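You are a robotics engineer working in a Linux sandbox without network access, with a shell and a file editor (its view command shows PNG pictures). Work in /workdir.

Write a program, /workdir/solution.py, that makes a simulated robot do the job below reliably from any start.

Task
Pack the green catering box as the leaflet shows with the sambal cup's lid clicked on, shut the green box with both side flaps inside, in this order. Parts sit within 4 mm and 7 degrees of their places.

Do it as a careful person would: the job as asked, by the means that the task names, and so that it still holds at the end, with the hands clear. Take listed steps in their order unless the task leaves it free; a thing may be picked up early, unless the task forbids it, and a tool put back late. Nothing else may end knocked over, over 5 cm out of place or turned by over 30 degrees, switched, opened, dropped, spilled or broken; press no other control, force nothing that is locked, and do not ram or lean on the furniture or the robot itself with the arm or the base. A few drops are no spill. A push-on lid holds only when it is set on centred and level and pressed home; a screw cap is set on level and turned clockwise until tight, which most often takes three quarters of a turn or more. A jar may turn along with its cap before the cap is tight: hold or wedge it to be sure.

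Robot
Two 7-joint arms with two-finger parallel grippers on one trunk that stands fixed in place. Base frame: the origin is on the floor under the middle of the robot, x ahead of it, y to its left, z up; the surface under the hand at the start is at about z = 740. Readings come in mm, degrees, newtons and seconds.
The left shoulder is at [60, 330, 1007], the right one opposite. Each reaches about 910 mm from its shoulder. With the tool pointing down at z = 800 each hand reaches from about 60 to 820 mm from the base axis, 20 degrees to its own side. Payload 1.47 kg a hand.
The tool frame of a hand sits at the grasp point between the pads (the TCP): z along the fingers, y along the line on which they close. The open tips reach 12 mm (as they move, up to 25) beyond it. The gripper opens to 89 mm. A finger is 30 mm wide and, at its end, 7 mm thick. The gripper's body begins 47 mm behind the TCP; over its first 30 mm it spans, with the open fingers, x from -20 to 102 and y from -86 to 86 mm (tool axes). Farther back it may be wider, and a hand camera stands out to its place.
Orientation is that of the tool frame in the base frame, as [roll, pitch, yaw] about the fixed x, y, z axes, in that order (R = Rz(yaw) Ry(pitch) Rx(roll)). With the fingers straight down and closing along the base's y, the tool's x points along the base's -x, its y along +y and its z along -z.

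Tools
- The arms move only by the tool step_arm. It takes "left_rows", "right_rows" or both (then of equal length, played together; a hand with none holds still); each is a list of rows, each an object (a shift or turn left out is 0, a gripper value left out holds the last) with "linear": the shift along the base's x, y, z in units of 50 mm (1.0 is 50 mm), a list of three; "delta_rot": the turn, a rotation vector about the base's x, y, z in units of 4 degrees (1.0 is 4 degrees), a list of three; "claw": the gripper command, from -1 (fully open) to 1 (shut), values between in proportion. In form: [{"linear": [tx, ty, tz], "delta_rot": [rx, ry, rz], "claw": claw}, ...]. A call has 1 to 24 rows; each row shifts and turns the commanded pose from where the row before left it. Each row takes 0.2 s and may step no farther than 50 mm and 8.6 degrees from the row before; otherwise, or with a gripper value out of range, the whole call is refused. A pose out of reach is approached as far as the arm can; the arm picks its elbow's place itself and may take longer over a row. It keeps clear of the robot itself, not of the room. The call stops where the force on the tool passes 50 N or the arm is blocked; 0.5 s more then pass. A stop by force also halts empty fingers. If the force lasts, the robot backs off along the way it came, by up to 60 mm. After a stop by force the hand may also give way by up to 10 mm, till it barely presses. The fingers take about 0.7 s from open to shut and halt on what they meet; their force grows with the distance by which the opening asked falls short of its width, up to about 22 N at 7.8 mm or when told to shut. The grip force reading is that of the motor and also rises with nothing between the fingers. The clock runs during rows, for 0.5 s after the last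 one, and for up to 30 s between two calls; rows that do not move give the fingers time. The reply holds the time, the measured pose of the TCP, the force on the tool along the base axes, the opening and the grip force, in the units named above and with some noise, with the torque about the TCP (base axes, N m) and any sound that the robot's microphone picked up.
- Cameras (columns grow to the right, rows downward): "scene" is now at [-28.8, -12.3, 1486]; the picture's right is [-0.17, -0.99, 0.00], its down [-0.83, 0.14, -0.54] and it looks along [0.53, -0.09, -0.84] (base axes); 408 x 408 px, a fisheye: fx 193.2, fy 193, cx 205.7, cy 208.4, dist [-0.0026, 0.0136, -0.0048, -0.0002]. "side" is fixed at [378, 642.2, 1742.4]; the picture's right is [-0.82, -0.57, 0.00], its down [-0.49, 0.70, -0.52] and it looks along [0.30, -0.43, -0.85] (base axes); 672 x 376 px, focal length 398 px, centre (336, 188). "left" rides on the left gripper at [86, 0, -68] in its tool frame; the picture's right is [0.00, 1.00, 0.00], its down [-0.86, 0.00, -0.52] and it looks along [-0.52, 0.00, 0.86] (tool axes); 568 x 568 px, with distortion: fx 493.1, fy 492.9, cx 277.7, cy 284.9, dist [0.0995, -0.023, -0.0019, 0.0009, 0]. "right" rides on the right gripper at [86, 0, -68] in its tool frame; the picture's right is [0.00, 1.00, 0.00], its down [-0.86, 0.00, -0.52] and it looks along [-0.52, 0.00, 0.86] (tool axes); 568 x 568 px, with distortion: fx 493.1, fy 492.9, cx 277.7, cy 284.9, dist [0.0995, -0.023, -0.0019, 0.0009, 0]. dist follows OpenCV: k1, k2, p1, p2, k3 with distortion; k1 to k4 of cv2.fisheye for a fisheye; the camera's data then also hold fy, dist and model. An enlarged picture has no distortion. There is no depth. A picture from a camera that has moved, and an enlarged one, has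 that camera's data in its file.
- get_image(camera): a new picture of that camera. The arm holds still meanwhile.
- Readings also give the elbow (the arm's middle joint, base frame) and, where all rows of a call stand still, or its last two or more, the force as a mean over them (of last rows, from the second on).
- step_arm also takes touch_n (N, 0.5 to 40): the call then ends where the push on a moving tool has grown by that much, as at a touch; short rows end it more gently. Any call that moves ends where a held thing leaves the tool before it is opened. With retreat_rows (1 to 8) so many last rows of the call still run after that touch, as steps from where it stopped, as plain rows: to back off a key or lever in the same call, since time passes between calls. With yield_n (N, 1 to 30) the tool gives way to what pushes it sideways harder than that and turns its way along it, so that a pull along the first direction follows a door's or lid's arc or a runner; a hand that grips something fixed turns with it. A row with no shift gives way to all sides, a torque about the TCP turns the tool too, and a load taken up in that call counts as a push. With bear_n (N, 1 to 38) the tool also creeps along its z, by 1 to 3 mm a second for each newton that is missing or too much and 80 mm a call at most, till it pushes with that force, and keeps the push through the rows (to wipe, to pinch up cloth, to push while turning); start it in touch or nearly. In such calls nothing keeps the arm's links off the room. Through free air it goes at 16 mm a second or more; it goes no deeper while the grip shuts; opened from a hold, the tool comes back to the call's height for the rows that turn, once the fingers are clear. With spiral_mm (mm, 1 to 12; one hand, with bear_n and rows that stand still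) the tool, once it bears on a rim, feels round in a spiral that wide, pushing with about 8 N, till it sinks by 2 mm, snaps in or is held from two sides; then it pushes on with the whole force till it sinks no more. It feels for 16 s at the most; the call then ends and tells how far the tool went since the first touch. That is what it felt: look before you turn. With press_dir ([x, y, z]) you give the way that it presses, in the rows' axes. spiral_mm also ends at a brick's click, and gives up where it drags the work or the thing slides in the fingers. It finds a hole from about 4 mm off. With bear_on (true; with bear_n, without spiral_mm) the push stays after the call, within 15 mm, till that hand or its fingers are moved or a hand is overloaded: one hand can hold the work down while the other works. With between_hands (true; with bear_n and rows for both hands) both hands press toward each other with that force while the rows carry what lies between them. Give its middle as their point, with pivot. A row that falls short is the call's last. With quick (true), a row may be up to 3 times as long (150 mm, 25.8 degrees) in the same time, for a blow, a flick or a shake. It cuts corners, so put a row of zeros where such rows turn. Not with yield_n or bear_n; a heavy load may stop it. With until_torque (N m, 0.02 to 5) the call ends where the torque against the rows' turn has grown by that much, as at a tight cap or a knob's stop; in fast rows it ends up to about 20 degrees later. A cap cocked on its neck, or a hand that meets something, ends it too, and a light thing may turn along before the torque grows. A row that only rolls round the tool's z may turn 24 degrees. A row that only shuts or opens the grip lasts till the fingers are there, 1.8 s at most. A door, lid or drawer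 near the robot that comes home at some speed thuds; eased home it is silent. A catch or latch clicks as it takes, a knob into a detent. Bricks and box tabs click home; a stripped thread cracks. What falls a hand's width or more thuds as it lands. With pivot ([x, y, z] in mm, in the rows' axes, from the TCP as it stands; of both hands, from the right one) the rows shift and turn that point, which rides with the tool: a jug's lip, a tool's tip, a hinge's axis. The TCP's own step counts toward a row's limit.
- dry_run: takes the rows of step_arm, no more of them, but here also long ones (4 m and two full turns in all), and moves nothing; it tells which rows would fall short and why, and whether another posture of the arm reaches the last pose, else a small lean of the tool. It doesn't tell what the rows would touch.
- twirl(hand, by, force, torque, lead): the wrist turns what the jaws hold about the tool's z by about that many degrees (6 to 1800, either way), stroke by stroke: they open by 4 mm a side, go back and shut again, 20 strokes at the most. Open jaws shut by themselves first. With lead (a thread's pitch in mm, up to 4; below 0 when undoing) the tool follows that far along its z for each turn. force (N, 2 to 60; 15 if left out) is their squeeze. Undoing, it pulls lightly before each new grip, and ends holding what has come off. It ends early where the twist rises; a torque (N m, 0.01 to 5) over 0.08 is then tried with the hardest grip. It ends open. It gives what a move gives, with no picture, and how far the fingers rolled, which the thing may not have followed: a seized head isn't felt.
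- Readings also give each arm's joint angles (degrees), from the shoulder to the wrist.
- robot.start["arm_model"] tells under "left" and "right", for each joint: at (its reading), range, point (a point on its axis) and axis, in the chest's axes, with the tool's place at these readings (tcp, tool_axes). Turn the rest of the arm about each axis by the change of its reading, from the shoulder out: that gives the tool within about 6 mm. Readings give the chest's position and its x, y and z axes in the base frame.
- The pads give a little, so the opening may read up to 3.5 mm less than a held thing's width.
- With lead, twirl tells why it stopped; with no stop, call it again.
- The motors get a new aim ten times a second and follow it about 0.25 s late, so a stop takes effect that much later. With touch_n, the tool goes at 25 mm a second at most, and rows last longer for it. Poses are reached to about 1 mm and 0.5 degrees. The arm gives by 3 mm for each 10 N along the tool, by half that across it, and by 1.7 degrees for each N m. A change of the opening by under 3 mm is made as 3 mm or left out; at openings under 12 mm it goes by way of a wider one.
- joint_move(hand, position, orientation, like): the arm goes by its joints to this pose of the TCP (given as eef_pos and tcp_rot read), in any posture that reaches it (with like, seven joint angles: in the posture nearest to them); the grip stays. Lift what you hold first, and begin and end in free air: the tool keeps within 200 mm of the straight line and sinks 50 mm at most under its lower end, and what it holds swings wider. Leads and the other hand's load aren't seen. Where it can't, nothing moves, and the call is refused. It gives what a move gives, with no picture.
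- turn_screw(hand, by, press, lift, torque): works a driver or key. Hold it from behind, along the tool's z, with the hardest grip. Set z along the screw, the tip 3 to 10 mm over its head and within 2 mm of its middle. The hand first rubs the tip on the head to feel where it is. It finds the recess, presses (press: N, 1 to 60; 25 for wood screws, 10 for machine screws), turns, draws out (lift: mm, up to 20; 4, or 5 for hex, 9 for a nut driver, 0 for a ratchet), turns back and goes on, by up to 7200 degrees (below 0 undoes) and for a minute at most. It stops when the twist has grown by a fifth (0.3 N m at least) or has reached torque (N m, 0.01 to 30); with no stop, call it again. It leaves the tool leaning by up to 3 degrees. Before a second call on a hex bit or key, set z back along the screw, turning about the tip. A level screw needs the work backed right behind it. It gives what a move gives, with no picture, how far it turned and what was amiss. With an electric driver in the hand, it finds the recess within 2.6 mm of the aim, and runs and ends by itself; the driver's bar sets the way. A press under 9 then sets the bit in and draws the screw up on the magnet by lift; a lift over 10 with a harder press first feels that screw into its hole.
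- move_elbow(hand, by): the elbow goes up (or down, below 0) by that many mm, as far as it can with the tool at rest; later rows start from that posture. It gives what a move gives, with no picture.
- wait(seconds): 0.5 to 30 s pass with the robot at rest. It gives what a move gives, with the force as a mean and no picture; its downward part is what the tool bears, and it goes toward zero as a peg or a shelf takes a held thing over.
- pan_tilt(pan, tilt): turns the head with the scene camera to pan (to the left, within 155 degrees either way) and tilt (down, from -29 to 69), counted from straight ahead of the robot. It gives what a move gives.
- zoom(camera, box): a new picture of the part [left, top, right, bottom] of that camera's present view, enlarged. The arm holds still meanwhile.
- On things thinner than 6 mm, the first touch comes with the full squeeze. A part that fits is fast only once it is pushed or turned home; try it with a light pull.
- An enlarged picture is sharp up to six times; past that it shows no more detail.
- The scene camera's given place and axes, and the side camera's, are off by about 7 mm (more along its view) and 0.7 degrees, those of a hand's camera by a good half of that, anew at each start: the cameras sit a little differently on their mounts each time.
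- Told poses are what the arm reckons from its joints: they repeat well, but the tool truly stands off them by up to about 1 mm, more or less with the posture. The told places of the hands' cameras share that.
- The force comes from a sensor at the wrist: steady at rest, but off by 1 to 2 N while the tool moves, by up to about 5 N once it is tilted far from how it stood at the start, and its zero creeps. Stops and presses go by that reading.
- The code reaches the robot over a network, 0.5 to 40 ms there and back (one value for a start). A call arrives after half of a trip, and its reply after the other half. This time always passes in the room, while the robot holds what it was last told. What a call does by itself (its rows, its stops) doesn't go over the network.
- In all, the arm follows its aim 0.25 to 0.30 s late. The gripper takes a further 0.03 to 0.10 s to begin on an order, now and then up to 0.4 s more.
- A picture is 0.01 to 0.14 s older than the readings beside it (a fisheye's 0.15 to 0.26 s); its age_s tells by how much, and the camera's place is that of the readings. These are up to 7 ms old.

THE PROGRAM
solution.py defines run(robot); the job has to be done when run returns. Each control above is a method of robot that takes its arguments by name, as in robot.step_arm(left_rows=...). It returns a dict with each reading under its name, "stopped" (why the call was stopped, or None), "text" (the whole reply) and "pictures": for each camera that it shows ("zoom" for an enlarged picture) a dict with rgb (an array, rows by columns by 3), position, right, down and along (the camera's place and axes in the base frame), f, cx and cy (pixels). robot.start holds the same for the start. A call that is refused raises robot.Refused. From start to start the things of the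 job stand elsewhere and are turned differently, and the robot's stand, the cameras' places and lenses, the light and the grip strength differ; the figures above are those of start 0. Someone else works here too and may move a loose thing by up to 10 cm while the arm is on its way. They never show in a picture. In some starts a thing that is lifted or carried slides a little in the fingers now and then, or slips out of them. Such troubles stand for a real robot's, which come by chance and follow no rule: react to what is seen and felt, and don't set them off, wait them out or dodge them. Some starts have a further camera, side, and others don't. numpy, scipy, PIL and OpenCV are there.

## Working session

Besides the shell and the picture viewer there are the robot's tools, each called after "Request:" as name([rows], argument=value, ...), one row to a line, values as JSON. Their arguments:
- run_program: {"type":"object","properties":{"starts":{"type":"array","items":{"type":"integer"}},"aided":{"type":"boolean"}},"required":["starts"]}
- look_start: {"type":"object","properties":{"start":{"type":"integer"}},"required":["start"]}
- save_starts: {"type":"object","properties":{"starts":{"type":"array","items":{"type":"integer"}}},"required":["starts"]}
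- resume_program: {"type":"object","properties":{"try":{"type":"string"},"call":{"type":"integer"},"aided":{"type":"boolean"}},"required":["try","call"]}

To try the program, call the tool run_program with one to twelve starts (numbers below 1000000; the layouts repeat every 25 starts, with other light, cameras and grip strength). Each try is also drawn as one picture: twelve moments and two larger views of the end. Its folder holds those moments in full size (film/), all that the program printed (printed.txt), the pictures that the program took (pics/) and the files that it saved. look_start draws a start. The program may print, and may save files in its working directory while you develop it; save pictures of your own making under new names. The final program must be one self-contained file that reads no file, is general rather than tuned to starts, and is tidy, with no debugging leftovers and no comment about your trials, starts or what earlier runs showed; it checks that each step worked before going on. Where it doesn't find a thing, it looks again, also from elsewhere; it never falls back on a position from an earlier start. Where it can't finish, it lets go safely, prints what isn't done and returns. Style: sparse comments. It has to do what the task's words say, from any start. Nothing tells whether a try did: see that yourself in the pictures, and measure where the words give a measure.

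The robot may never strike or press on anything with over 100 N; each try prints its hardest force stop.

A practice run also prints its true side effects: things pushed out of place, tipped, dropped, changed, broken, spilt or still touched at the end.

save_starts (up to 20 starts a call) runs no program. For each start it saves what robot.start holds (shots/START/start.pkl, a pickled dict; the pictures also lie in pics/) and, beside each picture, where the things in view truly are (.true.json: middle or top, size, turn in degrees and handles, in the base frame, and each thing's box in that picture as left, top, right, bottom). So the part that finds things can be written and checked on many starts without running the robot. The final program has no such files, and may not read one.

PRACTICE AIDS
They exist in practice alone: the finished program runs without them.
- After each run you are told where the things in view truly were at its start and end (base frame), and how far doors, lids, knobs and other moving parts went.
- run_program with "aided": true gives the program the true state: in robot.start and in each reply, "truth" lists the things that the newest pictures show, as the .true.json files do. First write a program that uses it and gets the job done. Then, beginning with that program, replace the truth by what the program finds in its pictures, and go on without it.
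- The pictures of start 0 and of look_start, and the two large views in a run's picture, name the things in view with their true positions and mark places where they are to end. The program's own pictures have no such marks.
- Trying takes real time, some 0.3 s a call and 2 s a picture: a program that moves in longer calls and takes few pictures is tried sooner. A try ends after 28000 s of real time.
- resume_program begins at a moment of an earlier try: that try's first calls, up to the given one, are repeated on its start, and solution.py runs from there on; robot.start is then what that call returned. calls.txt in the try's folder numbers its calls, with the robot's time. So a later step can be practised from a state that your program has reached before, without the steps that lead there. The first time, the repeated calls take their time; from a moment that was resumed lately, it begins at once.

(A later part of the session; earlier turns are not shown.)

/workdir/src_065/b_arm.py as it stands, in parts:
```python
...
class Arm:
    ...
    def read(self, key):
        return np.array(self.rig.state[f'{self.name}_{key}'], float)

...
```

```bash
cd /workdir; cat src/c_things.py; sed -n 150,242p src/e_eyes.py
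```

```text
# ---------------------------------------------------------------- the things, each with its origin in the middle of its base

RIM = (105.5, 69.1, 56.7)
FOOT = (95, 62.8)
LID = (101.9, 139.5)
LID_AT_REST = 105.0
ALMOST_IN = 65.0
HALF_SHUT = 48.0
FOLDED = 98.0
SPRUNG = 52.0
FLAP = [(0, 22.5), (18, 20), (26, 12), (47.5, 15), (47.5, 73), (0, 136)]
DIVIDERS = [((-23.7, -58), (-23.7, 58)), ((-23.7, 8.2), (86, 8.2)), ((-86, -23.6), (-23.7, -23.6)),
            ((26.3, -58), (26.3, 8.2)), ((59, -58), (59, 8.2))]
EDGES = [(-86.7, -58.8), (86.7, -58.8), (86.7, 58.8), (-86.7, 58.8)]
WALLS = [(a, b, 19.3) for a, b in DIVIDERS] + [(a, b, 25.5) for a, b in zip(EDGES, EDGES[1:] + EDGES[:1])]
SIZE = {'box': (211, 138, 57), 'liner': (176, 120, 26), 'rice': (54, 75, 40), 'drumstick': (98, 42, 32), 'cup': (40, 40, 30),
        'cap': (45, 45, 10), 'tofu': (27, 56, 29), 'tempeh': (21, 57, 32), 'cucumber': (55, 26, 25)}
PLACE = {'liner': ('box', (0, 0, 1)), 'rice': ('liner', (-55.8, 17.7, 3)), 'drumstick': ('liner', (30.9, 33.5, 3)),
         'cup': ('liner', (0.4, -24.5, 3)), 'cap': ('cup', (0, 0, 23)), 'tofu': ('liner', (42.4, -25, 3)),
         'tempeh': ('liner', (72.8, -25, 3)), 'cucumber': ('liner', (-55.6, -40.8, 3))}
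ORDER = ('liner', 'drumstick', 'rice', 'cup', 'cap', 'tofu', 'tempeh', 'cucumber')
THINGS = ('box',) + ORDER
ROUND = ('cup', 'cap')
FOODS = ('rice', 'drumstick', 'tofu', 'tempeh', 'cucumber')
# How a thing may come to lie after a fall, and from what tilt it drops back onto its base.
LYING = {'rice': [ry(82), ry(-82)], 'drumstick': [rx(75), rx(-75)], 'cup': [ry(85), ry(180)], 'tofu': [ry(90)], 'tempeh': [ry(90)]}
STEADY = {'rice': 25, 'drumstick': 40, 'cup': 12, 'cap': 30, 'tofu': 18, 'tempeh': 10, 'cucumber': 30}


def middle(name, pose):
    return apply(pose, (0, 0, SIZE[name][2] / 2))


def lid_frame(angle):
    """In the box's frame; the lid runs along -y from its hinge, and is shut at 0."""
    return shift(0, *RIM[1:]) @ rx(-angle)


def flap_frame(side, angle, fold):
    return lid_frame(angle) @ shift(side * LID[0]) @ ry(side * fold)


def box_blocks(angle, *folds):
    parts = [block((-FOOT[0], FOOT[0]), (-FOOT[1], FOOT[1]), (0, 1)),
             block((-LID[0], LID[0]), (-LID[1] - 3, 0), (-0.5, 4), lid_frame(angle))]
    for side, fold in zip((-1, 1), folds):
        flap = flap_frame(side, angle, fold)
        parts += [block((-1, 0), (-66, 66), (0, 58), rz(90 - 90 * side) @ shift(FOOT[0]) @ ry(10.9)),
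                  block((-1, 0), (-101, 101), (0, 57.4), rz(90 * side) @ shift(FOOT[1]) @ ry(7)),
                  block((0, side * 47.5), (-78, -13), (-0.5, 3), flap),
                  block((0, side * 24), (-115, -78), (-0.5, 3), flap)]
    return parts


def solid(name):
    x, y, z = np.array(SIZE[name]) / (2, 2, 1)
    if name == 'liner':
        return [block((-x, x), (-y, y), (0, 3))] + [
            block((min(a[0], b[0]) - 1, max(a[0], b[0]) + 1), (min(a[1], b[1]) - 1, max(a[1], b[1]) + 1), (0, top))
            for a, b, top in WALLS]
    if name in ROUND:
        return [block((-0.96 * x, 0.96 * x), (-0.4 * x, 0.4 * x), (0, z), rz(a)) for a in (0, 45, 90, 135)]
    if name == 'drumstick':
        return [block((-x + 3, 2), (-y + 2, y - 2), (0, z - 3)), block((2, x), (-11, 11), (3, z - 6))]
    return [block((-x + 1, x - 1), (-y + 1, y - 1), (0, z - 2))]


def alike(name):
    """The turns about the vertical that leave a thing looking the same."""
    step = 30 if name in ROUND else 360 if name in ('box', 'liner', 'drumstick') else 180
    return np.array([rz(angle) for angle in range(0, 360, step)])


class Scene:
    """Where the things are believed to be, and the angles of the box's lid and flaps."""

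    def __init__(self):
        self.at, self.trodden, self.dishes, self.failed, self.fallen = {}, [], [], [], set()
        self.hinges, self.clicked = np.array([LID_AT_REST, 0, 0]), False

    def after(self, name, pose):
        """The scene as it would be with a thing at another pose."""
        then = copy.deepcopy(self)
        then.move(name, pose)
        return then

    def shape(self, name):
        return box_blocks(*self.hinges) if name == 'box' else solid(name)

    def blocks(self, *without):
        return [b for name, pose in self.at.items() if name not in without for b in carried(pose, self.shape(name))]

    def obstacles(self, *without):
        """The things, the table, the trunk, and what lies behind the things, where the leaflet and the bottle stand."""
        room = [block((0, 1200), (-900, 900), (TABLE - 50, TABLE)), block((-200, 150), (-200, 200), (0, 1600))]
        for y in range(-600, 601, 200):
            back = max([780] + [spot[0] + 50 for spot in self.trodden if abs(spot[1] - y) < 220])
            room.append(block((0, 200), (-100, 100), (0, 310), shift(back, y, TABLE) @ ry(30)))
        return self.blocks(*without) + room

    def inside(self, name):
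        if name == 'box' or not {'box', name} <= self.at.keys():
            return False
        return (np.abs(middle(name, inv(self.at['box']) @ self.at[name])[:2]) < RIM[:2]).all()

    def stands(self, name):
        return tilt_of(self.at[name]) < 1 and self.at[name][2, 3] < TABLE + (30 if name == 'cap' else 6)

    def contents(self):
        return [name for name in ORDER if self.inside(name)]

    def move(self, name, pose):
        if name == 'box':
            self.at.update({rider: pose @ inv(self.at[name]) @ self.at[rider] for rider in self.contents()})
        if name == 'cap' and self.clicked:
            self.at['cup'] = pose @ inv(shift(*PLACE['cap'][1]))
        self.at[name] = pose
        self.trodden.append(pose[:2, 3])

    def target(self, name):
        parent, spot = PLACE[name]
        base = self.target('cup') if name == 'cap' and self.clicked else self.at[parent]
        return shift(*base[:3, 3]) @ rz(yaw_of(self.at['box' if parent == 'box' else 'liner'])) @ shift(*spot)

    def error(self, name):
        """How far a thing is from its place, in mm and in degrees."""
        pose, target = self.at[name], self.target(name)
        turn = tilt_of(pose) if name in ROUND else norm(turn_between(pose @ alike(name), target)).min()
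        return np.array([norm(middle(name, pose) - middle(name, target)), turn])

    def remedy(self, name):
        """The shift and the turn that bring a thing to its place, counted half from the liner and half from the box."""
        pose, ideal = self.at[name], self.after('liner', self.target('liner'))
        turns = turn_between(pose @ alike(name), self.target(name))[:, 2]
        return ((self.target(name) + ideal.target(name)) / 2 - pose)[:2, 3], min(turns, key=abs) * (name in FOODS)

    def floors(self, name, point):
        """The heights of what may lie under a thing at that point."""
        if name != 'liner' and self.after(name, shift(*point)).inside(name):
            return [TABLE + (4 if self.inside('liner') else 1)]
        away = min((norm((dish[:3, 3] - point)[:2]) for dish, _ in self.dishes), default=0 if name in FOODS else np.inf)
        return [floor for floor, likely in ((TABLE, away > 40), (TABLE + 4, away < 100)) if likely]

    @property
    def capped(self):
        return self.clicked or self.inside('cap') and self.error('cap')[0] < 5

    def packed(self, name):
        if name == 'cup' and self.clicked:
            return True
        return self.inside(name) and (self.error(name) < (16 if name in ROUND else 10, 12)).all() and (name != 'cap' or self.clicked)


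# ---------------------------------------------------------------- how each thing is held

def pinch(point, heading, lean, width, depth=0.0, roll=0.0):
    """The tool's pose when the pads' lowest corner reaches depth past point."""
    corner = np.interp(abs(lean), [0, 20], [15.5, 5])
    ahead = np.sign(lean) * (15.5 * np.cos(np.radians(lean)) - corner)
    above = 15.5 * abs(np.sin(np.radians(lean))) - depth
    return shift(*point) @ rz(heading) @ rx(roll) @ shift(ahead, 0, above) @ downward(0, lean) @ shift(z=-tip(width))


Grip = collections.namedtuple('Grip', 'width approach squeeze release drop')
GRIP = {'box': Grip(0.4, 24, 0, 14, shift(0, 0, 0.5)),
        'liner': Grip(2, 18, 0, 12, shift(0, 0, 0.5)),
        'rice': Grip(52, 72, 50, 57, shift(0, 1, 8)),
        'drumstick': Grip(39, 60, 36.5, 43, shift(1, -2, 14) @ rz(-2)),
        'cup': Grip(39.6, 60, 36, 45, shift(-0.8, 0, 0.5)),
        'cap': Grip(44.6, 62, 37, 49, shift(0, 0, 0.5)),
        'tofu': Grip(23.5, 44, 25.8, 28, shift(0, 0, 10)),
        'tempeh': Grip(20, 40, 17.5, 23.5, shift(0, 0, 10)),
        'cucumber': Grip(24.8, 44, 22.5, 28, shift(0, 1.5, 14))}
LEANS = (0, 12, 20, 26, 32, 38, -12, -20)
HOVER = 72.0


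@functools.cache
def grasps(name):
    """Ways to hold a thing, as the tool's poses in the thing's frame, and how much each is disliked."""
    if name == 'box':
        ways = [((s * 101.5, -10, 35), h, 0, 11 * s * np.sign(h)) for s in (1, -1) for h in (-90, 90)]
        ways += [((x, -66.5, 35), h, 0, 7 if h == 0 else -7) for x in (0, -45, 45) for h in (0, 180)]
    elif name == 'liner':
        ways = [((x, y, 8), h, 0, 0) for x, y in ((0, 8.2), (-55, -23.6), (62, 58.8), (-60, 58.8)) for h in (0, 180)]
        ways += [((x, y, 8), h, 0, 0) for x, y in ((-23.7, 31), (26.3, -22), (59, -22)) for h in (90, -90)]
    elif name == 'drumstick':
        ways = [((-20, 0, 14.3), h, 5, 19 if h == 0 else -19) for h in (0, 180)]
    else:
        height = {'rice': 17, 'cup': 15, 'cap': 1.5, 'tofu': 14.5, 'tempeh': 19, 'cucumber': 11.5}[name]
        headings = range(0, 360, 30) if name in ROUND else (0, 180) if name == 'cucumber' else (90, -90)
        ways = [((0, 0, height), h, 0, 0) for h in headings]
    poses = [pinch(point, h, lean, GRIP[name].width, depth, roll) for point, h, depth, roll in ways for lean in LEANS]
    return np.array(poses), np.array([abs(lean) + 12 * (lean < 0) + 0.1 * norm(w[0][:2]) for w in ways for lean in LEANS])


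def fork(side, angle, fold, width=7.0, back=0.0, aside=0.0, out=0.0):
    """The tool's pose, in the box's frame, when the fingers straddle a flap from above."""
    return (flap_frame(side, angle, fold) @ shift((30 + out) * side, -74 - back, -aside) @ rx(-90) @ rz(90 + 90 * side)
            @ shift(z=-tip(width)))
        if name == 'box':
            spread, reaches = [*spread, 6, 5, 5], (24, *reaches)
        values, agreement, shown = adjust(terms, np.zeros(len(spread)), spread, reaches)
        return Fit(agreement, shown, motion(values) @ guess, hinges + values[6:] if name == 'box' else None)

    def fit_box(self, views, guess):
        """As fit, but the lid and the flaps may have turned a long way."""
        folds = self.scene.hinges * (1, *[max(self.scene.hinges[1:]) > 20] * 2)
        best = self.fit('box', views, guess, hinges=folds)
        for hinge, angles in enumerate([range(0, 137, 8), (0, 26, SPRUNG), (0, 26, SPRUNG)]):
            if hinge == 0 or folds[1:].any() and best.hinges[0] > ALMOST_IN:
                starts = [np.where(np.arange(3) == hinge, angle, best.hinges if hinge else folds) for angle in angles]
                best = max(best, *(self.fit('box', views, guess, hinges=start) for start in starts), key=lambda fit: fit.agreement)
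        return best

    def search(self, name, views, rests=(np.eye(4),), floor=TABLE, allowed=True):
        """Where the views show a thing, lying in one of these ways; the plainest first."""
        fits, big = [NO_FIT], name in ('box', 'liner')
        for rest in rests:
            size = np.abs(rest[:3, :3]).round() @ SIZE[name]
            tone = 'plastic' if name == 'cup' and tilt_of(rest) > 40 else name
            layers = plan_view(views, floor + (55 if name == 'box' else min(20, size[2])), self.scene.blocks(name, *ORDER))
            for score, x, y, yaw in candidates(tone, size[:2] / 2, layers, allowed, self.scene.contents() * (name == 'box')):
                for turn in (0, 180) if big or name == 'drumstick' or tone != name else (-12, 12) if name == 'rice' else (0,):
                    guess = shift(x, y, floor) @ rz(yaw + turn) @ shift(*-middle(name, rest)[:2]) @ rest
                    guess = guess if big else laid(name, guess, floor + 4 * (name in FOODS))
                    fit = self.fit(name, views, guess, ANY_LEVEL if name in self.scene.at and not big else UPRIGHT,
                                   (40, 25, 12, 5, 3) if name == 'box' else (16, 8, 4, 3))
                    plain = min(1, score / (0.45 if big or name in self.scene.fallen else 0.7)) * min(1, fit.shown / 0.6)
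                    fits.append(fit._replace(agreement=fit.agreement * plain))
        return sorted(fits, key=lambda fit: -fit.agreement)

    def judge(self, name, views, pose):
        """How well a pose suits the views, each of which may be off by a little."""
        fits = [self.fit(name, [view], pose, SLIGHT, (5, 3, 3)) for view in views]
        return sum(fit.agreement * fit.shown for fit in fits) / max(sum(fit.shown for fit in fits), 1.2)

    def locate(self, name, views, point):
        """How a thing near point lies, be it on its side or propped up on something."""
        rests, near = [np.eye(4)] + LYING.get(name, []), norm(GRID - point[:2]) < 45
        found = [fit for rest in rests for floor in (TABLE, TABLE + 22)
                 for fit in self.search(name, views, [rest], floor, near)[:2] if fit.pose is not None]
        fits, floors = [NO_FIT], self.scene.floors(name, point)
        for fit in found:
            for resting in (laid(name, fit.pose, floor) for floor in floors):
                if fit.pose[2, 3] < resting[2, 3] + 9:
                    pose = self.fit(name, views, resting).pose
                    fits.append(fit._replace(pose=pose, agreement=self.judge(name, views, pose) + 0.02 * (tilt_of(pose) < 1)))
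            spread = np.array(ANY_WAY) * (1, 1, 1, name != 'cucumber' or 1e-3, 1, 1)
            pose = self.fit(name, views, fit.pose, spread, (16, 10, 5, 3, 3), rz(yaw_of(fit.pose))).pose
            aloft = pose[2, 3] - laid(name, pose, max(floors))[2, 3]
            if aloft > 4 or aloft > -8 and norm(turn_between(fit.pose, pose)[:2]) > 10:
                fits.append(fit._replace(pose=pose, agreement=self.judge(name, views, pose) - 0.07))
        return max(fits, key=lambda fit: fit.agreement)

    def locate_box(self, views, point):
        guesses = [fit.pose for fit in self.search('box', views, allowed=norm(GRID - point[:2]) < 150)[:2]] + [self.scene.at.get('box')]
        fits = [NO_FIT] + [self.fit_box(views, pose) for pose in guesses if pose is not None]
        return max((fit._replace(agreement=fit.agreement * min(1, fit.shown / 0.7)) for fit in fits), key=lambda fit: fit.agreement)

    def pattern(self, name, view, pose, margin=-1):
        """The fine pattern on a thing's top, if the view shows that well."""
        frame, (x, y, z) = self.fit(name, [view], pose, SLIGHT, (5, 3, 3)).pose @ TOPS[name][0], TOPS[name][1]
        xs, ys = (np.arange(-half - margin, half + margin + 0.1, 0.5) for half in (x, y))
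        points, eye = apply(frame, corners(xs, ys, (z,))), view.camera[:3, 3]
        if (unit(eye - points.mean(0)) @ frame[:3, 2] < 0.28 or name == 'drumstick' and tilt_of(pose) > 25
                or not view.framed(view.project(points)).all() or hidden(self.cover(name, view), points[::7], eye).mean() > 0.15):
            return None
        light = np.log(view.colour(view.project(points).reshape(len(xs), -1, 2))[..., :2].mean(-1) + 0.03)
        return cv2.GaussianBlur(light, (0, 0), 1) - cv2.GaussianBlur(light, (0, 0), 5)

    def top_side(self, name, views, pose):
        """The pose, or the same turned over: whichever has its top where the known pattern is."""
        def merit(pose):
            seen = [self.pattern(name, view, pose, 2) for view in views]
            matches = [cv2.matchTemplate(patch, known[::way, ::way].copy(), cv2.TM_CCOEFF_NORMED).max() - 0.42
                       for patch in seen if patch is not None for way in (1, -1)]
            return max(matches, default=0) + 0.04 * pose[:3, 2] @ self.scene.at[name][:3, 2]

        known = self.patterns.get(name)
        return pose if known is None else max((pose, pose @ TOPS[name][0] @ rx(180) @ inv(TOPS[name][0])), key=merit)

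    def hollow_up(self, views, pose):
        """How plainly the views show the inside of the cap, were it to lie upside down."""
        found = []
        for view in views:
            rings = [apply(self.fit('cap', [view], pose, NEARBY).pose @ shift(z=10) @ ry(180), part) for part in HOLLOW]
            a, b, share, normals = view.outline(rings, 3, common=True)
            spots = np.vstack(rings)[a] + share * (np.vstack(rings)[b] - np.vstack(rings)[a])
            deep = (a >= len(rings[0])) & ~hidden(self.cover('cap', view), spots, view.camera[:3, 3])
            if deep.sum() > 10:
                found.append(np.median(view.edges('cap', view.project(spots[deep]), normals[deep], 2)[0].max(1)))
        return found
```

```bash
cd /workdir; cat src/f_plan.py
```

```text
# ---------------------------------------------------------------- planning

SPARE = 4.0
UP = np.array([0, 0, 1.0])


def raised(pose, height):
    return shift(z=height) @ pose


def hover(pose, grasp, out=UP):
    """Where the tool carries a thing just before setting it down at pose."""
    return shift(*out * max(TABLE + HOVER - pose[2, 3], 25) / out[2]) @ pose @ grasp


def route(arm, start, goal, body, obstacles, box=None, margin=10.0, spare=0.0):
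    """Stops on a low, free way for the blocks that ride on the tool: straight, or round an end of the box."""
    def gap(pose):
        return clearance(carried(pose, body), obstacles, margin)

    def free(pose):
        return gap(pose) >= min(margin, first + 0.1 * apart(pose, start), last + 0.1 * apart(pose, goal))

    def passable(a, b):
        poses = arm.path([a, b], 20, 8)[:0:-1]
        return (all(free(poses[k]) for k in np.argsort(np.arange(len(poses)) % 5, kind='stable'))
                and arm.solve(poses, spare, obstacles)[1].all())

    first, last, detours, known = gap(start) - 2, max(gap(goal), 0) - 2, [], {}
    if box is not None:
        sideways = [*apply(inv(box), [start[:3, 3], goal[:3, 3]])[:, 1], -30, 190]
        detours = [apply(box, [(x, y, 0) for y in ys])[:, :2] for x in (-320, -250, -190, 190, 250, 320)
                   for count in (1, 2) for ys in itertools.permutations(sideways, count)]
    ways = [(0, None, np.zeros((0, 2)), ())]
    low, high = sorted((start[2, 3], goal[2, 3]))
    for height in {high, *(TABLE + h for h in (135, 180, 240, 300) if TABLE + h > low)}:
        climb = 8 * (high - low + abs(height - high))
        ways.append((climb + apart(start, goal), height, np.zeros((0, 2)), ()))
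        for points, shares in itertools.product(detours, ((0.4, 0.8), (0, 1), (0, 0), (1, 1))):
            length = norm(np.diff([start[:2, 3], *points, goal[:2, 3]], axis=0)).sum()
            ways.append((climb + length + 40 * len(points), height, points, shares[:len(points)]))
    for _, height, points, shares in sorted(ways, key=lambda way: way[0]):
        stops = [goal]
        if height:
            up, over = (raised(pose, height - pose[2, 3]) for pose in (start, goal))
            between = arm.glide(up, over, (0, *shares, 1))
            between[1:-1, :2, 3] = points
            stops = [q for p, q in zip([start, *between], [*between, goal]) if np.abs(p - q).max() > 0.01] or stops
        legs = {np.round(leg, 2).tobytes(): leg for leg in zip([start] + stops, stops)}
        for key in reversed(legs) if all(known.get(key, True) for key in legs) else ():
            known[key] = known.get(key) or passable(*legs[key])
            if not known[key]:
                break
        if all(map(known.get, legs)):
            return stops
    return None


def can_swing(arm, goal, obstacles, margin=25.0):
    """Whether the empty hand stays in free air if the joints turn straight to their angles at goal."""
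    poses, points, _ = arm.forward(np.linspace(arm.read('joint angles'), arm.solve(goal)[0][0], 25))
    room, way = arm.leeway(poses, points, obstacles), poses[:, :3, 3]
    direct = norm(way - np.linspace(way[0], way[-1], len(way))).max() < 170 and way[:, 2].min() > way[[0, -1], 2].min() - 35
    return direct and room.min() >= min(room[0], 0) - 1 and all(
        clearance(carried(pose, hand_blocks(arm.width)), obstacles, margin) >= margin for pose in poses[::-1])


def room_for_hand(pose, width, obstacles, out=UP):
    """The least gap that the hand leaves on its way down to pose."""
    return clearance(carried(pose, hand_blocks(width)), obstacles, 10, out * HOVER / out[2])


def shunned(scene, poses):
    """A cost for the tool's poses that have been tried in vain."""
    return sum(40 * ((norm((poses - pose)[..., :3, 3]) < 12) & (norm((poses - pose)[..., :3, 1:3]).sum(-1) < 0.3))
               for pose in scene.failed)


def strain(arm, poses, obstacles):
    """How awkward it is for an arm to come down to each pose; infinite where it cannot."""
    flat = poses.reshape(-1, 4, 4)
    joints, free = arm.solve(np.vstack([flat, raised(flat, HOVER)]), SPARE, obstacles)
    cost = np.maximum(np.abs(joints[:, 6]) - 60, 0) / 6 + np.maximum(55 - joints[:, 3], 0)
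    cost += np.maximum(30 - joints[:, 5], 0) + np.maximum(-arm.side * np.tile(flat[:, 1, 3], 2), 0) / 10
    return np.where(free, cost, np.inf).reshape(2, *poses.shape[:-2]).max(0)


Transfer = collections.namedtuple('Transfer', 'cost arm turn grasp grip out')


def transfers(arms, scene, name, goal, leeway=0.0, enough=4):
    """Ways to take a thing to goal in one go, the best first.

    The tool takes it at scene.at[name] @ turn @ grasp and leaves it at goal @ drop @ grasp."""
    grip, (poses, dislike) = GRIP[name], grasps(name)
    picks, places = scene.at[name] @ alike(name)[:, None] @ poses, goal @ grip.drop @ poses
    here = there = scene.obstacles(name)
    opening = grip.release + 3 if scene.inside(name) else grip.approach
    if name == 'box':
        here, there = here + carried(scene.at[name], lid_blocks(scene)), there + carried(goal, lid_blocks(scene))
    if name not in FOODS:
        here = here + scene.dishes
    options = []
    for arm in arms:
        other = carried(arm.other.rest, hand_blocks(OPEN))
        cost = dislike + strain(arm, places, there)
        for k in np.nonzero(np.isfinite(cost))[0]:
            gap = room_for_hand(places[k], grip.release, there + other)
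            cost[k] += np.inf if gap < -2 - leeway else 5 * max(3 - gap, 0)
        useful = np.nonzero(np.isfinite(cost))[0]
        if len(useful):
            total = cost[useful] + strain(arm, picks[:, useful], here) + shunned(scene, picks[:, useful])
            options += [(total[t, k], arm, t, useful[k], other) for t, k in zip(*np.nonzero(np.isfinite(total)))]
    found = []
    for cost, arm, t, k, other in sorted(options, key=lambda option: option[0]):
        if sum(way.cost <= cost for way in found) >= enough:
            break
        gap = room_for_hand(picks[t, k], opening, here + other)
        if gap > -leeway:
            found.append(Transfer(cost + 4 * max(8 - gap, 0), arm, alike(name)[t], poses[k], grip._replace(approach=opening), UP))
    return sorted(found, key=lambda way: way.cost)


def can_pick(arms, scene, name):
    """Whether a thing can be gripped in one of the usual ways."""
    picks, obstacles = (scene.at[name] @ alike(name)[:, None] @ grasps(name)[0]).reshape(-1, 4, 4), scene.obstacles(name)
    opening = GRIP[name].release + 3 if scene.inside(name) else GRIP[name].approach
    reached = np.isfinite([strain(arm, picks, obstacles) for arm in arms]).any(0)
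    return any(room_for_hand(pick, opening, obstacles + scene.dishes * (name not in FOODS)) > 0 for pick in picks[reached])


def carrying_route(scene, name, way, goal):
    body = hand_blocks(way.grip.width) + carried(inv(way.grasp), scene.shape(name))
    obstacles = scene.obstacles(name) + carried(way.arm.other.rest, hand_blocks(OPEN))
    start = hover(scene.at[name], way.turn @ way.grasp, way.out)
    return route(way.arm, start, hover(goal, way.grasp), body, obstacles, scene.at['box'], spare=SPARE / 2)


def best_transfer(arms, scene, name, goal, leeway=0.0):
    """The best transfer for which there is a free way, if any; one that keeps low is preferred."""
    found = []
    for way in transfers(arms, scene, name, goal, leeway)[:6]:
        if found and way.cost > min(found)[0]:
            break
        stops = carrying_route(scene, name, way, goal)
        if stops:
            found.append((way.cost + max(stop[2, 3] for stop in stops) - hover(goal, way.grasp)[2, 3], len(found), way))
    return min(found)[2] if found else None


def way_out(scene, arm):
    """The shift over the table that a load needs before it can rise past the box's lid, if it needs one."""
    name, out = arm.load.name, arm.load.way.out
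    if name == 'box' or scene.after(name, arm.load.origin).inside(name):
        return None
    box, others = carried(scene.at['box'], scene.shape('box')), scene.blocks()
    load, body = (carried(raised(arm.pose, 5), blocks) for blocks in (arm.burden, arm.burden + hand_blocks(arm.width)))
    if clearance(load, box, 10, out * HOVER / out[2]) > 3:
        return None
    for reach, heading in itertools.product(range(15, 121, 15), range(0, 360, 30)):
        aside = shift(*reach * rz(heading)[:3, 0])
        if (clearance(carried(aside, body), box, 10, out * HOVER / out[2]) > 6
                and clearance(body, others, 10, aside[:3, 3]) >= min(clearance(body, others, 10), 3) - 1
                and np.isfinite(strain(arm, aside @ arm.pose, others))):
            return aside
    return None


def odd_grasps(name, pose):
    """Ways to grip a thing across any of its sides, however it lies: (dislike, the tool's pose, grip)."""
    points, usual = np.vstack(FORMS[name]), grasps(name)[0][0, :3, 1]
    centre = apply(pose, (-20, 0, 14.3)) if name == 'drumstick' else middle(name, pose)
    height = centre[2] - apply(pose, points)[:, 2].min()
    sides = [(rz if name in ROUND else rx)(angle)[:3, 1] for angle in range(0, 180, 15)]
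    if name not in (*ROUND, 'drumstick'):
        sides = np.eye(3)
    for side, sign in itertools.product(sides, (1, -1)):
        across, wider = sign * pose[:3, :3] @ side, np.ptp(points @ side) - np.ptp(points @ usual)
        grip = Grip(*np.minimum(np.array(GRIP[name][:4]) + wider, OPEN), np.eye(4))
        roll = np.degrees(np.arcsin(np.clip(across[2], -1, 1)))
        if grip.width < 78 and abs(roll) < 40:
            for lean, depth in itertools.product((-38, -30, -20, 0, 20, 32, 44, 53, 62), {min(height - 2, d) for d in (2, 7, 14)}):
                tool = pinch(centre, bearing(across) - 90, lean, grip.width, depth, roll)
                yield abs(lean) / 3 + abs(roll) + 2 * (min(height - 2, 10) - min(depth, 10)), tool, grip


@functools.cache
def attitudes():
    ways = np.array(list(itertools.product(range(-58, 65, 2), range(-35, 36, 5))))
    return np.array([rx(roll) @ downward(0, lean) for lean, roll in ways]), np.abs(ways) @ (0.3, 1)


def footing(name, grasp, grip, rest):
    """The cost of letting a thing go so that it comes to lie as rest says, and its pose then, above the origin."""
    (turns, dislike), unit_block = attitudes(), corners((-1, 1), (-1, 1), (-1, 1))
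    hand = np.vstack([apply(pose, unit_block * half) for width in (grip.width, grip.release) for pose, half in hand_blocks(width)])
    ups, thing = turns[:, 2, :3], apply(inv(grasp), np.vstack(FORMS[name]))
    tilt = np.degrees(np.arccos(np.clip(ups @ (grasp if name in ROUND else rest @ grasp)[2, :3], -1, 1)))
    tilt = np.abs(tilt - tilt_of(rest) * (name in ROUND)) / (STEADY[name] if tilt_of(rest) < 1 else 60 if name == 'drumstick' else 8)
    fall = np.maximum((thing @ ups.T).min(0) - (hand @ ups.T).min(0) + 3, 0)
    cost = np.where((tilt < 1) & (fall < 9), 60 * tilt ** 2 + 1.5 * fall + dislike, np.inf)
    pose = turns[cost.argmin()] @ inv(grasp)
    return cost.min(), laid(name, shift(*-middle(name, pose)) @ pose, TABLE + fall[cost.argmin()])


def odd_transfers(arms, scene, name, rest):
    """Ways to take up a thing that lies awkwardly, the best first, each with the pose for letting it go."""
    pose, found = scene.at[name], []
    ways = [(dislike, tool, grip, *footing(name, inv(pose) @ tool, grip, rest)) for dislike, tool, grip in odd_grasps(name, pose)]
    ways = [(dislike + cost, tool, grip, release) for dislike, tool, grip, cost, release in ways if np.isfinite(cost)]
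    for arm in arms if ways else ():
        tools = np.array([way[1] for way in ways])
        obstacles = scene.obstacles(name) + carried(arm.other.rest, hand_blocks(OPEN))
        for (cost, tool, grip, release), more in zip(ways, strain(arm, tools, obstacles) + shunned(scene, tools)):
            for out, opening in itertools.product((UP, -tool[:3, 2]), (grip.approach, grip.release + 4)) if np.isfinite(more) else ():
                gap, above = room_for_hand(tool, opening, obstacles, out), hover(pose, inv(pose) @ tool, out)
                if gap > 0.5 and room_for_hand(above, opening, obstacles) > min(gap + 2, 5) and arm.solve(above, SPARE, obstacles)[1][0]:
                    more += 3 * (8 - min(gap, 8)) + grip.approach - opening + 30 * (room_for_hand(tool, opening, scene.dishes, out) < 0)
                    found.append((Transfer(cost + more, arm, np.eye(4), inv(pose) @ tool, grip._replace(approach=opening), out), release))
                    break
    return sorted(found, key=lambda pair: pair[0].cost)


def landings(scene, name, way, release):
    """Free places at which the tool can let go of a thing, the best first."""
    obstacles = scene.obstacles(name) + scene.dishes + carried(way.arm.other.rest, hand_blocks(OPEN))
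    places = [spot[:2, 3] for spot in side_spots(scene, name) if abs(yaw_of(spot)) < 1]
    poses = np.array([shift(*place) @ rz(yaw) @ release for place in places for yaw in range(0, 360, 30)])
    costs = strain(way.arm, poses @ way.grasp, obstacles) + np.arange(len(poses)) // 12 * 2
    for k in np.argsort(costs)[:60]:
        if np.isfinite(costs[k]) and room_for_hand(poses[k] @ way.grasp, way.grip.approach, obstacles) > 1:
            yield poses[k]


def rescue_plan(arms, scene, name, detour=True):
    """A transfer and a spot by which a thing gets upright onto the free table, or else lies better for that."""
    sides = [rest for lying in LYING.get(name, []) if tilt_of(lying) < 100 for rest in (lying, inv(lying))]
    upturned = [rx(180)] if tilt_of(scene.at[name]) > 150 else []
    for rest in [np.eye(4)] + (sides + upturned) * detour:
        for way, release in odd_transfers(arms, scene, name, rest)[:6]:
            for spot in itertools.islice(landings(scene, name, way, release), 6):
                if carrying_route(scene, name, way, spot) and (
                        not 80 < tilt_of(rest) < 100 or rescue_plan(arms, scene.after(name, laid(name, spot, TABLE)), name, False)):
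                    return way, spot
    return None


def handover(arms, scene, name):
    """How an upturned cap goes from hand to hand: the first transfer, the poses it passes, the second transfer, and a spot."""
    def own_side(way, release):
        return next(landings(scene.after(name, shift(450, 250 * way.arm.side, TABLE)), name, way, release), None)

    obstacles, grip = scene.obstacles(name), GRIP[name]
    for first, release in odd_transfers(arms, scene, name, ry(180))[:24:3]:
        taker, heading, stage = first.arm.other, bearing(first.grasp[:3, 1]), own_side(first, release)
        seconds = [Transfer(0, taker, np.eye(4), pinch((0, 0, 1.5), heading + turn, 0, grip.width), grip, UP) for turn in (0, 180)]
        meetings = np.array([shift(x, 0, TABLE + 320) @ rz(yaw) @ rx(-90 * taker.side) @ rz(roll)
                             for x in (400, 480) for yaw in (-25, 0, 25) for roll in range(0, 360, 15)])
        costs = np.array([sum(strain(way.arm, meetings @ way.grasp, obstacles) + 100 * (meetings @ way.grasp)[:, 2, 1] ** 4
                              for way in (first, second)) for second in seconds])
        k, m = np.unravel_index(costs.argmin(), costs.shape)
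        spot = own_side(seconds[k], shift(z=TABLE))
        if (np.isfinite(costs[k, m]) and stage is not None and spot is not None and carrying_route(scene, name, first, stage)
                and carrying_route(scene.after(name, stage), name, first._replace(out=UP), meetings[m])):
            return first, (stage, meetings[m]), seconds[k], spot
    return None


def righting(arms, scene, name):
    upturned = name == 'cap' and tilt_of(scene.at[name]) > 120
    return name in STEADY and (handover if upturned else rescue_plan)(arms, scene, name)


def finger_rest(arms, scene, name):
    """The best arm, and its pose, for laying the shut fingers on top of a thing in the box."""
    base = shift(*scene.at[name][:2, 3], scene.target(name)[2, 3]) @ rz(yaw_of(scene.at['liner']))
    top = (-17, 0, 30) if name == 'drumstick' else (0, 0, SIZE[name][2] - 0.5)
    ways = [(heading, roll) for heading in (0, 180) for roll in (0, 10 if heading == 0 else -10)]
    poses = np.array([base @ pinch(top, heading, 0, 0, roll=roll) for heading, roll in ways])
    others = scene.obstacles(name)
    cost = [2 * abs(roll) + 10 * max(3 - room_for_hand(pose, 0, others), 0) for pose, (_, roll) in zip(poses, ways)]
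    costs = np.array([cost + strain(arm, poses, others) for arm in arms])
    best, k = np.unravel_index(costs.argmin(), costs.shape)
    return (arms[best], poses[k]) if costs.min() < 100 else None


def lid_blocks(scene):
    return [scene.shape('box')[k] for k in (1, 4, 5, 8, 9)]


def can_fork(arms, box, lid, spare=0.0):
    """Whether both hands can get at the flaps and turn them in."""
    stages = [(lid, 0, 34, 35, 0, 45), (lid, 0, 7, 20), (lid, FOLDED, 7, 20)]
    return all(arm.solve([box @ fork(-arm.side, *stage) for stage in stages], spare)[1].all() for arm in arms)


def can_shut(arms, box):
    return can_fork(arms, box, LID_AT_REST + 4, SPARE) and all(
        arm.solve([box @ fork(-arm.side, 85, FOLDED), box @ fork(-arm.side, 85, FOLDED, 14, 85)], SPARE)[1].all()
        and arm.solve(box @ fork(-arm.side, HALF_SHUT, FOLDED, 14, 80))[0][0, 3] < 167 for arm in arms)


def box_room(pose, lid):
    back = apply(lid_frame(lid), (0, -LID[1], 0))[1] + 5
    return [block((-108, 108), (-72, 72), (0, 57), pose), block((-150, 150), (72, back), (0, 195), pose)]


def box_spots(arms, scene):
    """Poses for the box in which both arms can shut it, the best first, each with the things that are in its way."""
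    loose = {name: carried(scene.at[name], solid(name)) for name in ('liner', 'cup', 'cap') if not scene.inside(name)}
    others, spots = scene.blocks('box', *loose, *scene.contents()) + scene.dishes, []
    grid = itertools.product(range(370, 540, 32), range(-140, 141, 35), range(-120, -59, 15))
    for pose in [scene.at['box']] + [shift(x, y, TABLE) @ rz(yaw) for x, y, yaw in grid]:
        x, y, turn = pose[0, 3], pose[1, 3], abs(wrap(yaw_of(pose) + 90))
        room = box_room(pose, scene.hinges[0])
        gaps = {name: clearance(room, blocks, 55) for name, blocks in loose.items()}
        in_way = [name for name in gaps if gaps[name] < 15]
        gap = min([clearance(room, others, 55)] + [gaps[name] for name in gaps if name not in in_way])
        if gap > 8 and turn < 35:
            cost = turn + 0.3 * abs(y) + 0.2 * abs(x - 450) + max(400 - x, 0) - gap + 80 * len(in_way)
            spots.append((cost - 25 * (pose is scene.at['box']), pose, in_way))
    return (spot[1:] for spot in sorted(spots, key=lambda spot: spot[0]) if can_shut(arms, spot[1]))


def drag_plan(arms, scene, wanted):
    """A pinch of the box's wall, above what it holds, and a spot to draw the box to where the scene is as wanted."""
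    box, grip, (poses, dislike) = scene.at['box'], GRIP['box']._replace(approach=14), grasps('box')
    poses, shape = raised(poses, 6), scene.shape('box')
    obstacles, others = scene.obstacles('box') + carried(box, lid_blocks(scene)), scene.blocks('box', *scene.contents()) + scene.dishes
    dislike = dislike + [np.inf if room_for_hand(box @ pose, grip.approach, obstacles) < 1 else 0 for pose in poses]
    for spot, in_way in itertools.islice(box_spots(arms, scene), 40):
        costs = np.array([dislike + strain(arm, box @ poses, obstacles) + strain(arm, spot @ poses, others) for arm in arms])
        gaps = [clearance(carried(shift(*s * (spot - box)[:3, 3]) @ box @ spin(s * turn_between(box, spot)), shape), others, 10)
                for s in np.linspace(0, 1, 12)]
        if not in_way and np.isfinite(costs.min()) and min(gaps) > min(gaps[0], 6) - 1 and wanted(scene.after('box', spot)):
            best, k = np.unravel_index(costs.argmin(), costs.shape)
            return Transfer(costs.min(), arms[best], np.eye(4), poses[k], grip, UP), spot
    return None


def side_spots(scene, name, reserved=()):
    """Free places on the table to set a thing down and take it anew, the nearest first."""
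    others, spots = scene.blocks(name) + scene.dishes + list(reserved), []
    for x, y, yaw in itertools.product(range(360, 730, 60), range(-420, 421, 60), range(0, 360, 45)):
        pose = shift(x, y, TABLE) @ rz(yaw)
        gap = clearance(carried(pose, solid(name)[:1]), others, 60)
        if gap > 25:
            spots.append((norm(pose[:2, 3] - scene.at[name][:2, 3]) - 4 * gap + abs(wrap(yaw - yaw_of(scene.at[name]))), pose))
    return [pose for _, pose in sorted(spots, key=lambda spot: spot[0])]


def hard_things(arms, scene, box):
    """How many things could not go straight into the box, if it stood at that pose."""
    future, count = scene.after('box', box), 0
    for name in ORDER:
        goal = future.target(name)
        count += not transfers(arms, future, name, goal, enough=1)
        future.at[name] = goal
    return count
```

```bash
cd /workdir; cat dev/x10.py; sed -n 120,160p dev/wrap.py; grep -n "TOPS" src/*.py; cat src/b_arm.py
```

```text
# ---- dev only: turn a food over on purpose, then see whether it is noticed and righted
WALL[0]=1100
def flip_test(job,name):
    sc=job.scene; p=job.middle(name)
    view=job.look(job.free_arm(p),p,300); job.update(name,[view]); job.eyes.patterns[name]=job.eyes.pattern(name,view,sc.at[name])
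    real=Eyes.pattern; sc.fallen.add(name)
    def right(tag):
        for k in range(6):
            log('  PHASE',tag,name,k,'belief',round(tilt_of(sc.at[name])),'true',TR[name]['tilt'])
            if sc.stands(name) and not job.lost: return
            try:
                if job.lost: job.recover()
                elif not (job.rescue(name) or job.uncover(name)): log('  PHASE no plan'); return
            except Trouble as t: log('  PHASE trouble',t); job.lost.append(name)
    Eyes.pattern=lambda *a,**k: None
    sc.at[name]=laid(name,sc.at[name]@TOPS[name][0]@rx(180)@inv(TOPS[name][0]),sc.at[name][2,3]); right('false')
    Eyes.pattern=real; job.hunt(name,job.middle(name)); right('true')
def _run(robot):
    job=Job(robot); job.insist(job.survey)
    k=int(abs(START['left_eef_pos'][0]*10))
    name=PICK[min(PICK,key=lambda x:abs(x-START['left_eef_pos'][0]))]
    flip_test(job,name)
PICK={402.9: 'drumstick', 409.4: 'drumstick', 406.8: 'drumstick', 416.8: 'drumstick', 357.8: 'tofu', 421.0: 'tofu', 459.7: 'tempeh', 426.0: 'tempeh'}
def travel(self,arm,*goals,**k):
    try: return _travel(self,arm,*goals,**k)
    except Trouble as e:
        if 'no free way' in str(e):
            log('  NOWAY',arm.name,arm.pose[:3,3],joints(),goals[0][:3,3],len(goals)); pickle.dump(dict(scene=vars(self.scene),state={k:v for k,v in self.rig.state.items() if k!='pictures'},arm=arm.name,goals=goals,wall=self.rig.wall,load=arm.load and tuple(arm.load[:4])+(None,)),open(f'noway_{NC[0]}.pkl','wb'))
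        raise
Job.travel=travel
_init=Job.__init__
def init(self,robot): _init(self,robot); J[0]=self
Job.__init__=init
_run=run
def run(robot):
    global START
    START={k:v for k,v in robot.start.items() if k!='pictures'}; START['pictures']={h:robot.start['pictures'][h] for h in ('left','right') if h in robot.start.get('pictures',{})}
    t=_time.process_time()
    try: _run(robot)
    except Exception: log(traceback.format_exc()); print(traceback.format_exc()[-300:])
    pickle.dump(dict(shots=SHOTS,start=START),open('shots.pkl','wb'))
    print(f"t={J[0].rig.state['time']:.0f} cpu={_time.process_time()-t:.0f}",*([result(n) for n in ORDER] if TR else []))
src/d_sight.py:61:TOPS = {'drumstick': (shift(-20, 0, 14.3) @ ry(4.4), (22, 12, 13)), 'tofu': (shift(z=14.2), (9, 23, 14)),
src/e_eyes.py:212:        frame, (x, y, z) = self.fit(name, [view], pose, SLIGHT, (5, 3, 3)).pose @ TOPS[name][0], TOPS[name][1]
src/e_eyes.py:230:        return pose if known is None else max((pose, pose @ TOPS[name][0] @ rx(180) @ inv(TOPS[name][0])), key=merit)
src/g_job.py:294:                if name in TOPS and name not in self.scene.fallen and self.eyes.patterns.get(name) is None:


# ---------------------------------------------------------------- the arms

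Load = collections.namedtuple('Load', 'name pose shape origin way')


class Arm:
    def __init__(self, rig, name):
        self.rig, self.name = rig, name
        self.side = 1 if name == 'left' else -1
        model, chest = rig.state['arm_model'][name], np.array(rig.state['chest position'])
        self.zero, self.limits = np.array(model['at']), np.array(model['range'])
        self.pivots, self.axes = np.array(model['point']) + chest, unit(np.array(model['axis']))
        self.tool = shift(*(model['tcp'] + chest))
        self.tool[:3, :3] = np.array(model['tool_axes']).T
        self.mount = self.told_mount = inv(self.pose) @ camera_pose(rig.state['pictures'][name])
        self.grey = np.full(3, 128, np.float32)
        self.rest = viewpoint([430, 0, 790], 590, 90 * self.side, -44)
        self.other = self.load = None

    def read(self, key):
        return np.array(self.rig.state[f'{self.name}_{key}'], float)

    @property
    def pose(self):
        pose = shift(*self.read('eef_pos'))
        pose[:3, :3] = Rotation.from_euler('xyz', self.read('tcp_rot'), degrees=True).as_matrix()
        return pose

    @property
    def width(self):
        return float(self.read('grip_width'))

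    @property
    def force(self):
        return self.read('contact_force')

    @property
    def burden(self):
        return carried(self.load.pose, self.load.shape) if self.load else []

    def azimuth(self, point):
        return bearing(np.asarray(point)[..., :2] - self.pivots[0, :2])

    def twist(self, pose):
        """The camera's heading, counted from the way the arm points."""
        return wrap(bearing(pose[..., :3, 1]) + 90 - self.azimuth(pose[..., :3, 3]))

    def forward(self, joints):
        """The tool's poses, and a point on each joint's axis and its direction."""
        turn, offset = np.eye(3)[None], np.zeros((len(joints), 3))
        points, axes = [], []
        for angle, pivot, axis in zip((joints - self.zero).T, self.pivots, self.axes):
            points.append(turn @ pivot + offset)
            axes.append(np.broadcast_to(turn @ axis, offset.shape))
            turn = turn @ Rotation.from_rotvec(np.outer(angle, axis), degrees=True).as_matrix()
            offset = points[-1] - turn @ pivot
        poses = np.tile(np.eye(4), (len(joints), 1, 1))
        poses[:, :3, :3], poses[:, :3, 3] = turn, offset
        return poses @ self.tool, np.stack(points, 1), np.stack(axes, 1)

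    def leeway(self, poses, points, obstacles):
        """How far the arm stays from the wall on the right, from the other shoulder and from the tall things ahead."""
        hand = poses[:, 1] @ np.array([(111, 0, -80, 1), (0, 70, -60, 1), (0, -70, -60, 1)]).T - 10
        tall = [(middle, half) for middle, half in obstacles if middle[2, 3] > TABLE + 70 and middle[0, 3] > 200]
        gaps = [points[:, 2:, 1] - (90, 90, 75, 75, 60) - self.rig.wall, hand - self.rig.wall,
                norm(points[:, 4:] - self.other.pivots[0]) - 220]
        gaps += [distances(spots, tall) - 66 for spots in np.linspace(points[:, 4], points[:, 3], 6)[:3] if tall]
        return np.hstack(gaps).min(1)

    def converge(self, joints, poses, rounds, swivel=False):
        """Moves joint angles by the least that reaches the poses; the third joint only if it may swivel."""
        for _ in range(rounds):
            reached, points, axes = self.forward(joints)
            error = np.hstack([(poses - reached)[:, :3, 3], 250 * np.radians(turn_between(reached, poses))])
            jac = np.concatenate([np.cross(axes, reached[:, None, :3, 3] - points), 250 * axes], -1)
            jac[:, 2] *= swivel
            step = np.linalg.solve(jac.transpose(0, 2, 1) @ jac + 100 * np.eye(6), error[..., None])
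            step = np.degrees(jac @ step)[..., 0]
            joints = joints + step * np.minimum(1, 25 / (np.abs(step).max(1, keepdims=True) + 1e-9))
            joints[:, 3] = np.maximum(joints[:, 3], 30)
        return joints, points, norm(error)

    def solve(self, poses, spare=0.0, obstacles=()):
        """Joint angles with the elbow up, and whether each pose is within easy reach."""
        poses = np.asarray(poses).reshape(-1, 4, 4)
        joints = np.tile([0.0, 10, 0, 100, 0, 70, 0], (len(poses), 1))
        joints[:, 0], joints[:, 6] = -self.side * self.azimuth(poses[:, :3, 3]), self.side * self.twist(poses)
        joints, points, error = self.converge(joints, poses, 18)
        room = np.c_[joints - self.limits[:, 0] - 6, self.limits[:, 1] - joints - 6, 159 - joints[:, 3],
                     joints[:, 3] - 32, joints[:, 5] - 9, self.leeway(poses, points, obstacles) / 2 + 2]
        return joints, (error < 1) & (room.min(1) > spare)

    def steady_rows(self, poses):
        """How many of the poses the arm can follow before its elbow has drifted aside."""
        joints = self.read('joint angles')[None]
        for row, pose in enumerate(poses):
            joints = self.converge(joints, pose[None], 3, swivel=True)[0]
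            if abs(joints[0, 2]) > 22:
                return max(row, 1)
        return len(poses)

    def glide(self, a, b, share):
        """Poses between a and b that keep the wrist off its stop."""
        heading = [self.twist(p) + self.azimuth(p[:3, 3]) for p in (a, b)]
        first = rz(-heading[0]) @ a
        tilt = turn_between(first, rz(-heading[1]) @ b)
        poses = np.array([rz(heading[0] + s * (heading[1] - heading[0])) @ spin(s * tilt) @ first for s in share])
        poses[:, :3, 3] = a[:3, 3] + np.outer(share, b[:3, 3] - a[:3, 3])
        return poses

    def path(self, stops, step=40.0, turn=8.0):
        """One pose a row, from the first stop through the others, resting for a row at each corner."""
        poses = [stops[0]]
        for a, b in zip(stops, stops[1:]):
            probe = self.glide(a, b, np.linspace(0, 1, 5))
            angle = norm(turn_between(probe[:-1], probe[1:])).max() * 4
            rows = max(1, int(np.ceil(max(norm(b[:3, 3] - a[:3, 3]) / step, angle / turn))))
            poses += [*self.glide(a, b, np.arange(1, rows + 1) / rows), b]
        return np.array(poses[:-1])

    def grip(self, width):
        self.rig.call('step_arm', **{f'{self.name}_rows': [{'claw': float(np.clip(1 - 2 * width / OPEN, -1, 1))}]})

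    def swing(self, pose, joints):
        """Goes to a pose in free air by the joints."""
        angles = Rotation.from_matrix(pose[:3, :3]).as_euler('xyz', degrees=True)
        return self.rig.call('joint_move', hand=self.name, position=pose[:3, 3].tolist(), orientation=angles.tolist(),
                             like=joints.tolist())['stopped']


class Rig:
    def __init__(self, robot):
        self.robot, self.state, self.heard, self.wall = robot, dict(robot.start), '', NEAREST_WALL
        self.arms = self.left, self.right = Arm(self, 'left'), Arm(self, 'right')
        self.left.other, self.right.other = self.right, self.left

    def call(self, tool, **arguments):
        try:
            reply = getattr(self.robot, tool)(**arguments)
        except self.robot.Refused as refusal:
            raise Trouble(f'{tool} was refused: {refusal}')
        self.state.update(reply)
        self.heard += str(reply.get('heard', ''))
        return reply

    def play(self, paths, **options):
        """Runs the arms' paths together and lets them come to rest; returns why they stopped early, if they did."""
        steps = np.array([np.r_[np.c_[np.diff(poses[:, :3, 3], axis=0) / 50, turn_between(poses[:-1], poses[1:]) / 4], np.zeros((2, 6))]
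                          for poses in paths.values()])
        parts = (np.maximum(norm(steps[..., :3]), norm(steps[..., 3:]) / 2.1).max(0) + 1).astype(int)
        steps = np.repeat(steps / parts[:, None], parts, 1)
        for first in range(0, parts.sum(), 24):
            rows = {f'{arm.name}_rows': [{'linear': row[:3].tolist(), 'delta_rot': row[3:].tolist()} for row in some]
                    for arm, some in zip(paths, steps[:, first:first + 24])}
            stopped = self.call('step_arm', **rows, **options)['stopped']
            if stopped:
                return stopped
        return None


def viewpoint(target, distance, heading, slant=0.0):
    """The tool pose whose camera faces target: from straight above, or slanted toward heading."""
    return shift(*target) @ rz(heading) @ ry(-slant) @ rz(-90) @ rx(180) @ shift(z=-distance) @ inv(MOUNT)
```

```bash
cd /workdir; sed -n 55,66p src/d_sight.py; cat > /tmp/e.py <<'EOF'
exec(open('dev/ed.py').read())
import re
s=open('src/d_sight.py').read()
print(s[s.index('TOPS ='):s.index('TOPS =')+400])
EOF
python3 /tmp/e.py; cat dev/ed.py
```

```text
         'drumstick': drumstick(SECTIONS),
         'cup': [np.vstack([BASE, ring(20, 30)])],
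         'cap': [np.vstack([ring(22.2, 0), ring(22.4, 9), ring(21.4, 10)])]}
SAMBAL = [ring(18.1, 30), ring(18.3, 21)]
HOLLOW = [ring(20.3, 0), ring(20.3, 8.5)]
# Things with the same outline upside down: the frame about whose x they turn over, and a corner of their top in it.
TOPS = {'drumstick': (shift(-20, 0, 14.3) @ ry(4.4), (22, 12, 13)), 'tofu': (shift(z=14.2), (9, 23, 14)),
        'tempeh': (shift(z=16.1), (7, 24, 16))}


def laid(name, pose, floor):
    """The pose, raised or lowered until the thing rests on floor."""
TOPS = {'drumstick': (shift(-20, 0, 14.3) @ ry(4.4), (22, 12, 13)), 'tofu': (shift(z=14.2), (9, 23, 14)),
        'tempeh': (shift(z=16.1), (7, 24, 16))}


def laid(name, pose, floor):
    """The pose, raised or lowered until the thing rests on floor."""
    points = np.vstack(FORMS[name])
    return shift(z=floor + points[:, 2].min() - apply(pose, points)[:, 2].min()) @ pose


def box_form(angle,
def sub(path,old,new):
    path='/workdir/'+path; s=open(path).read(); assert s.count(old)==1,(path,old,s.count(old)); open(path,'w').write(s.replace(old,new))
def between(path,a,b,new):
    path='/workdir/'+path; s=open(path).read(); i=s.index(a); j=s.index(b,i) if b else len(s); open(path,'w').write(s[:i]+new+s[j:])
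```

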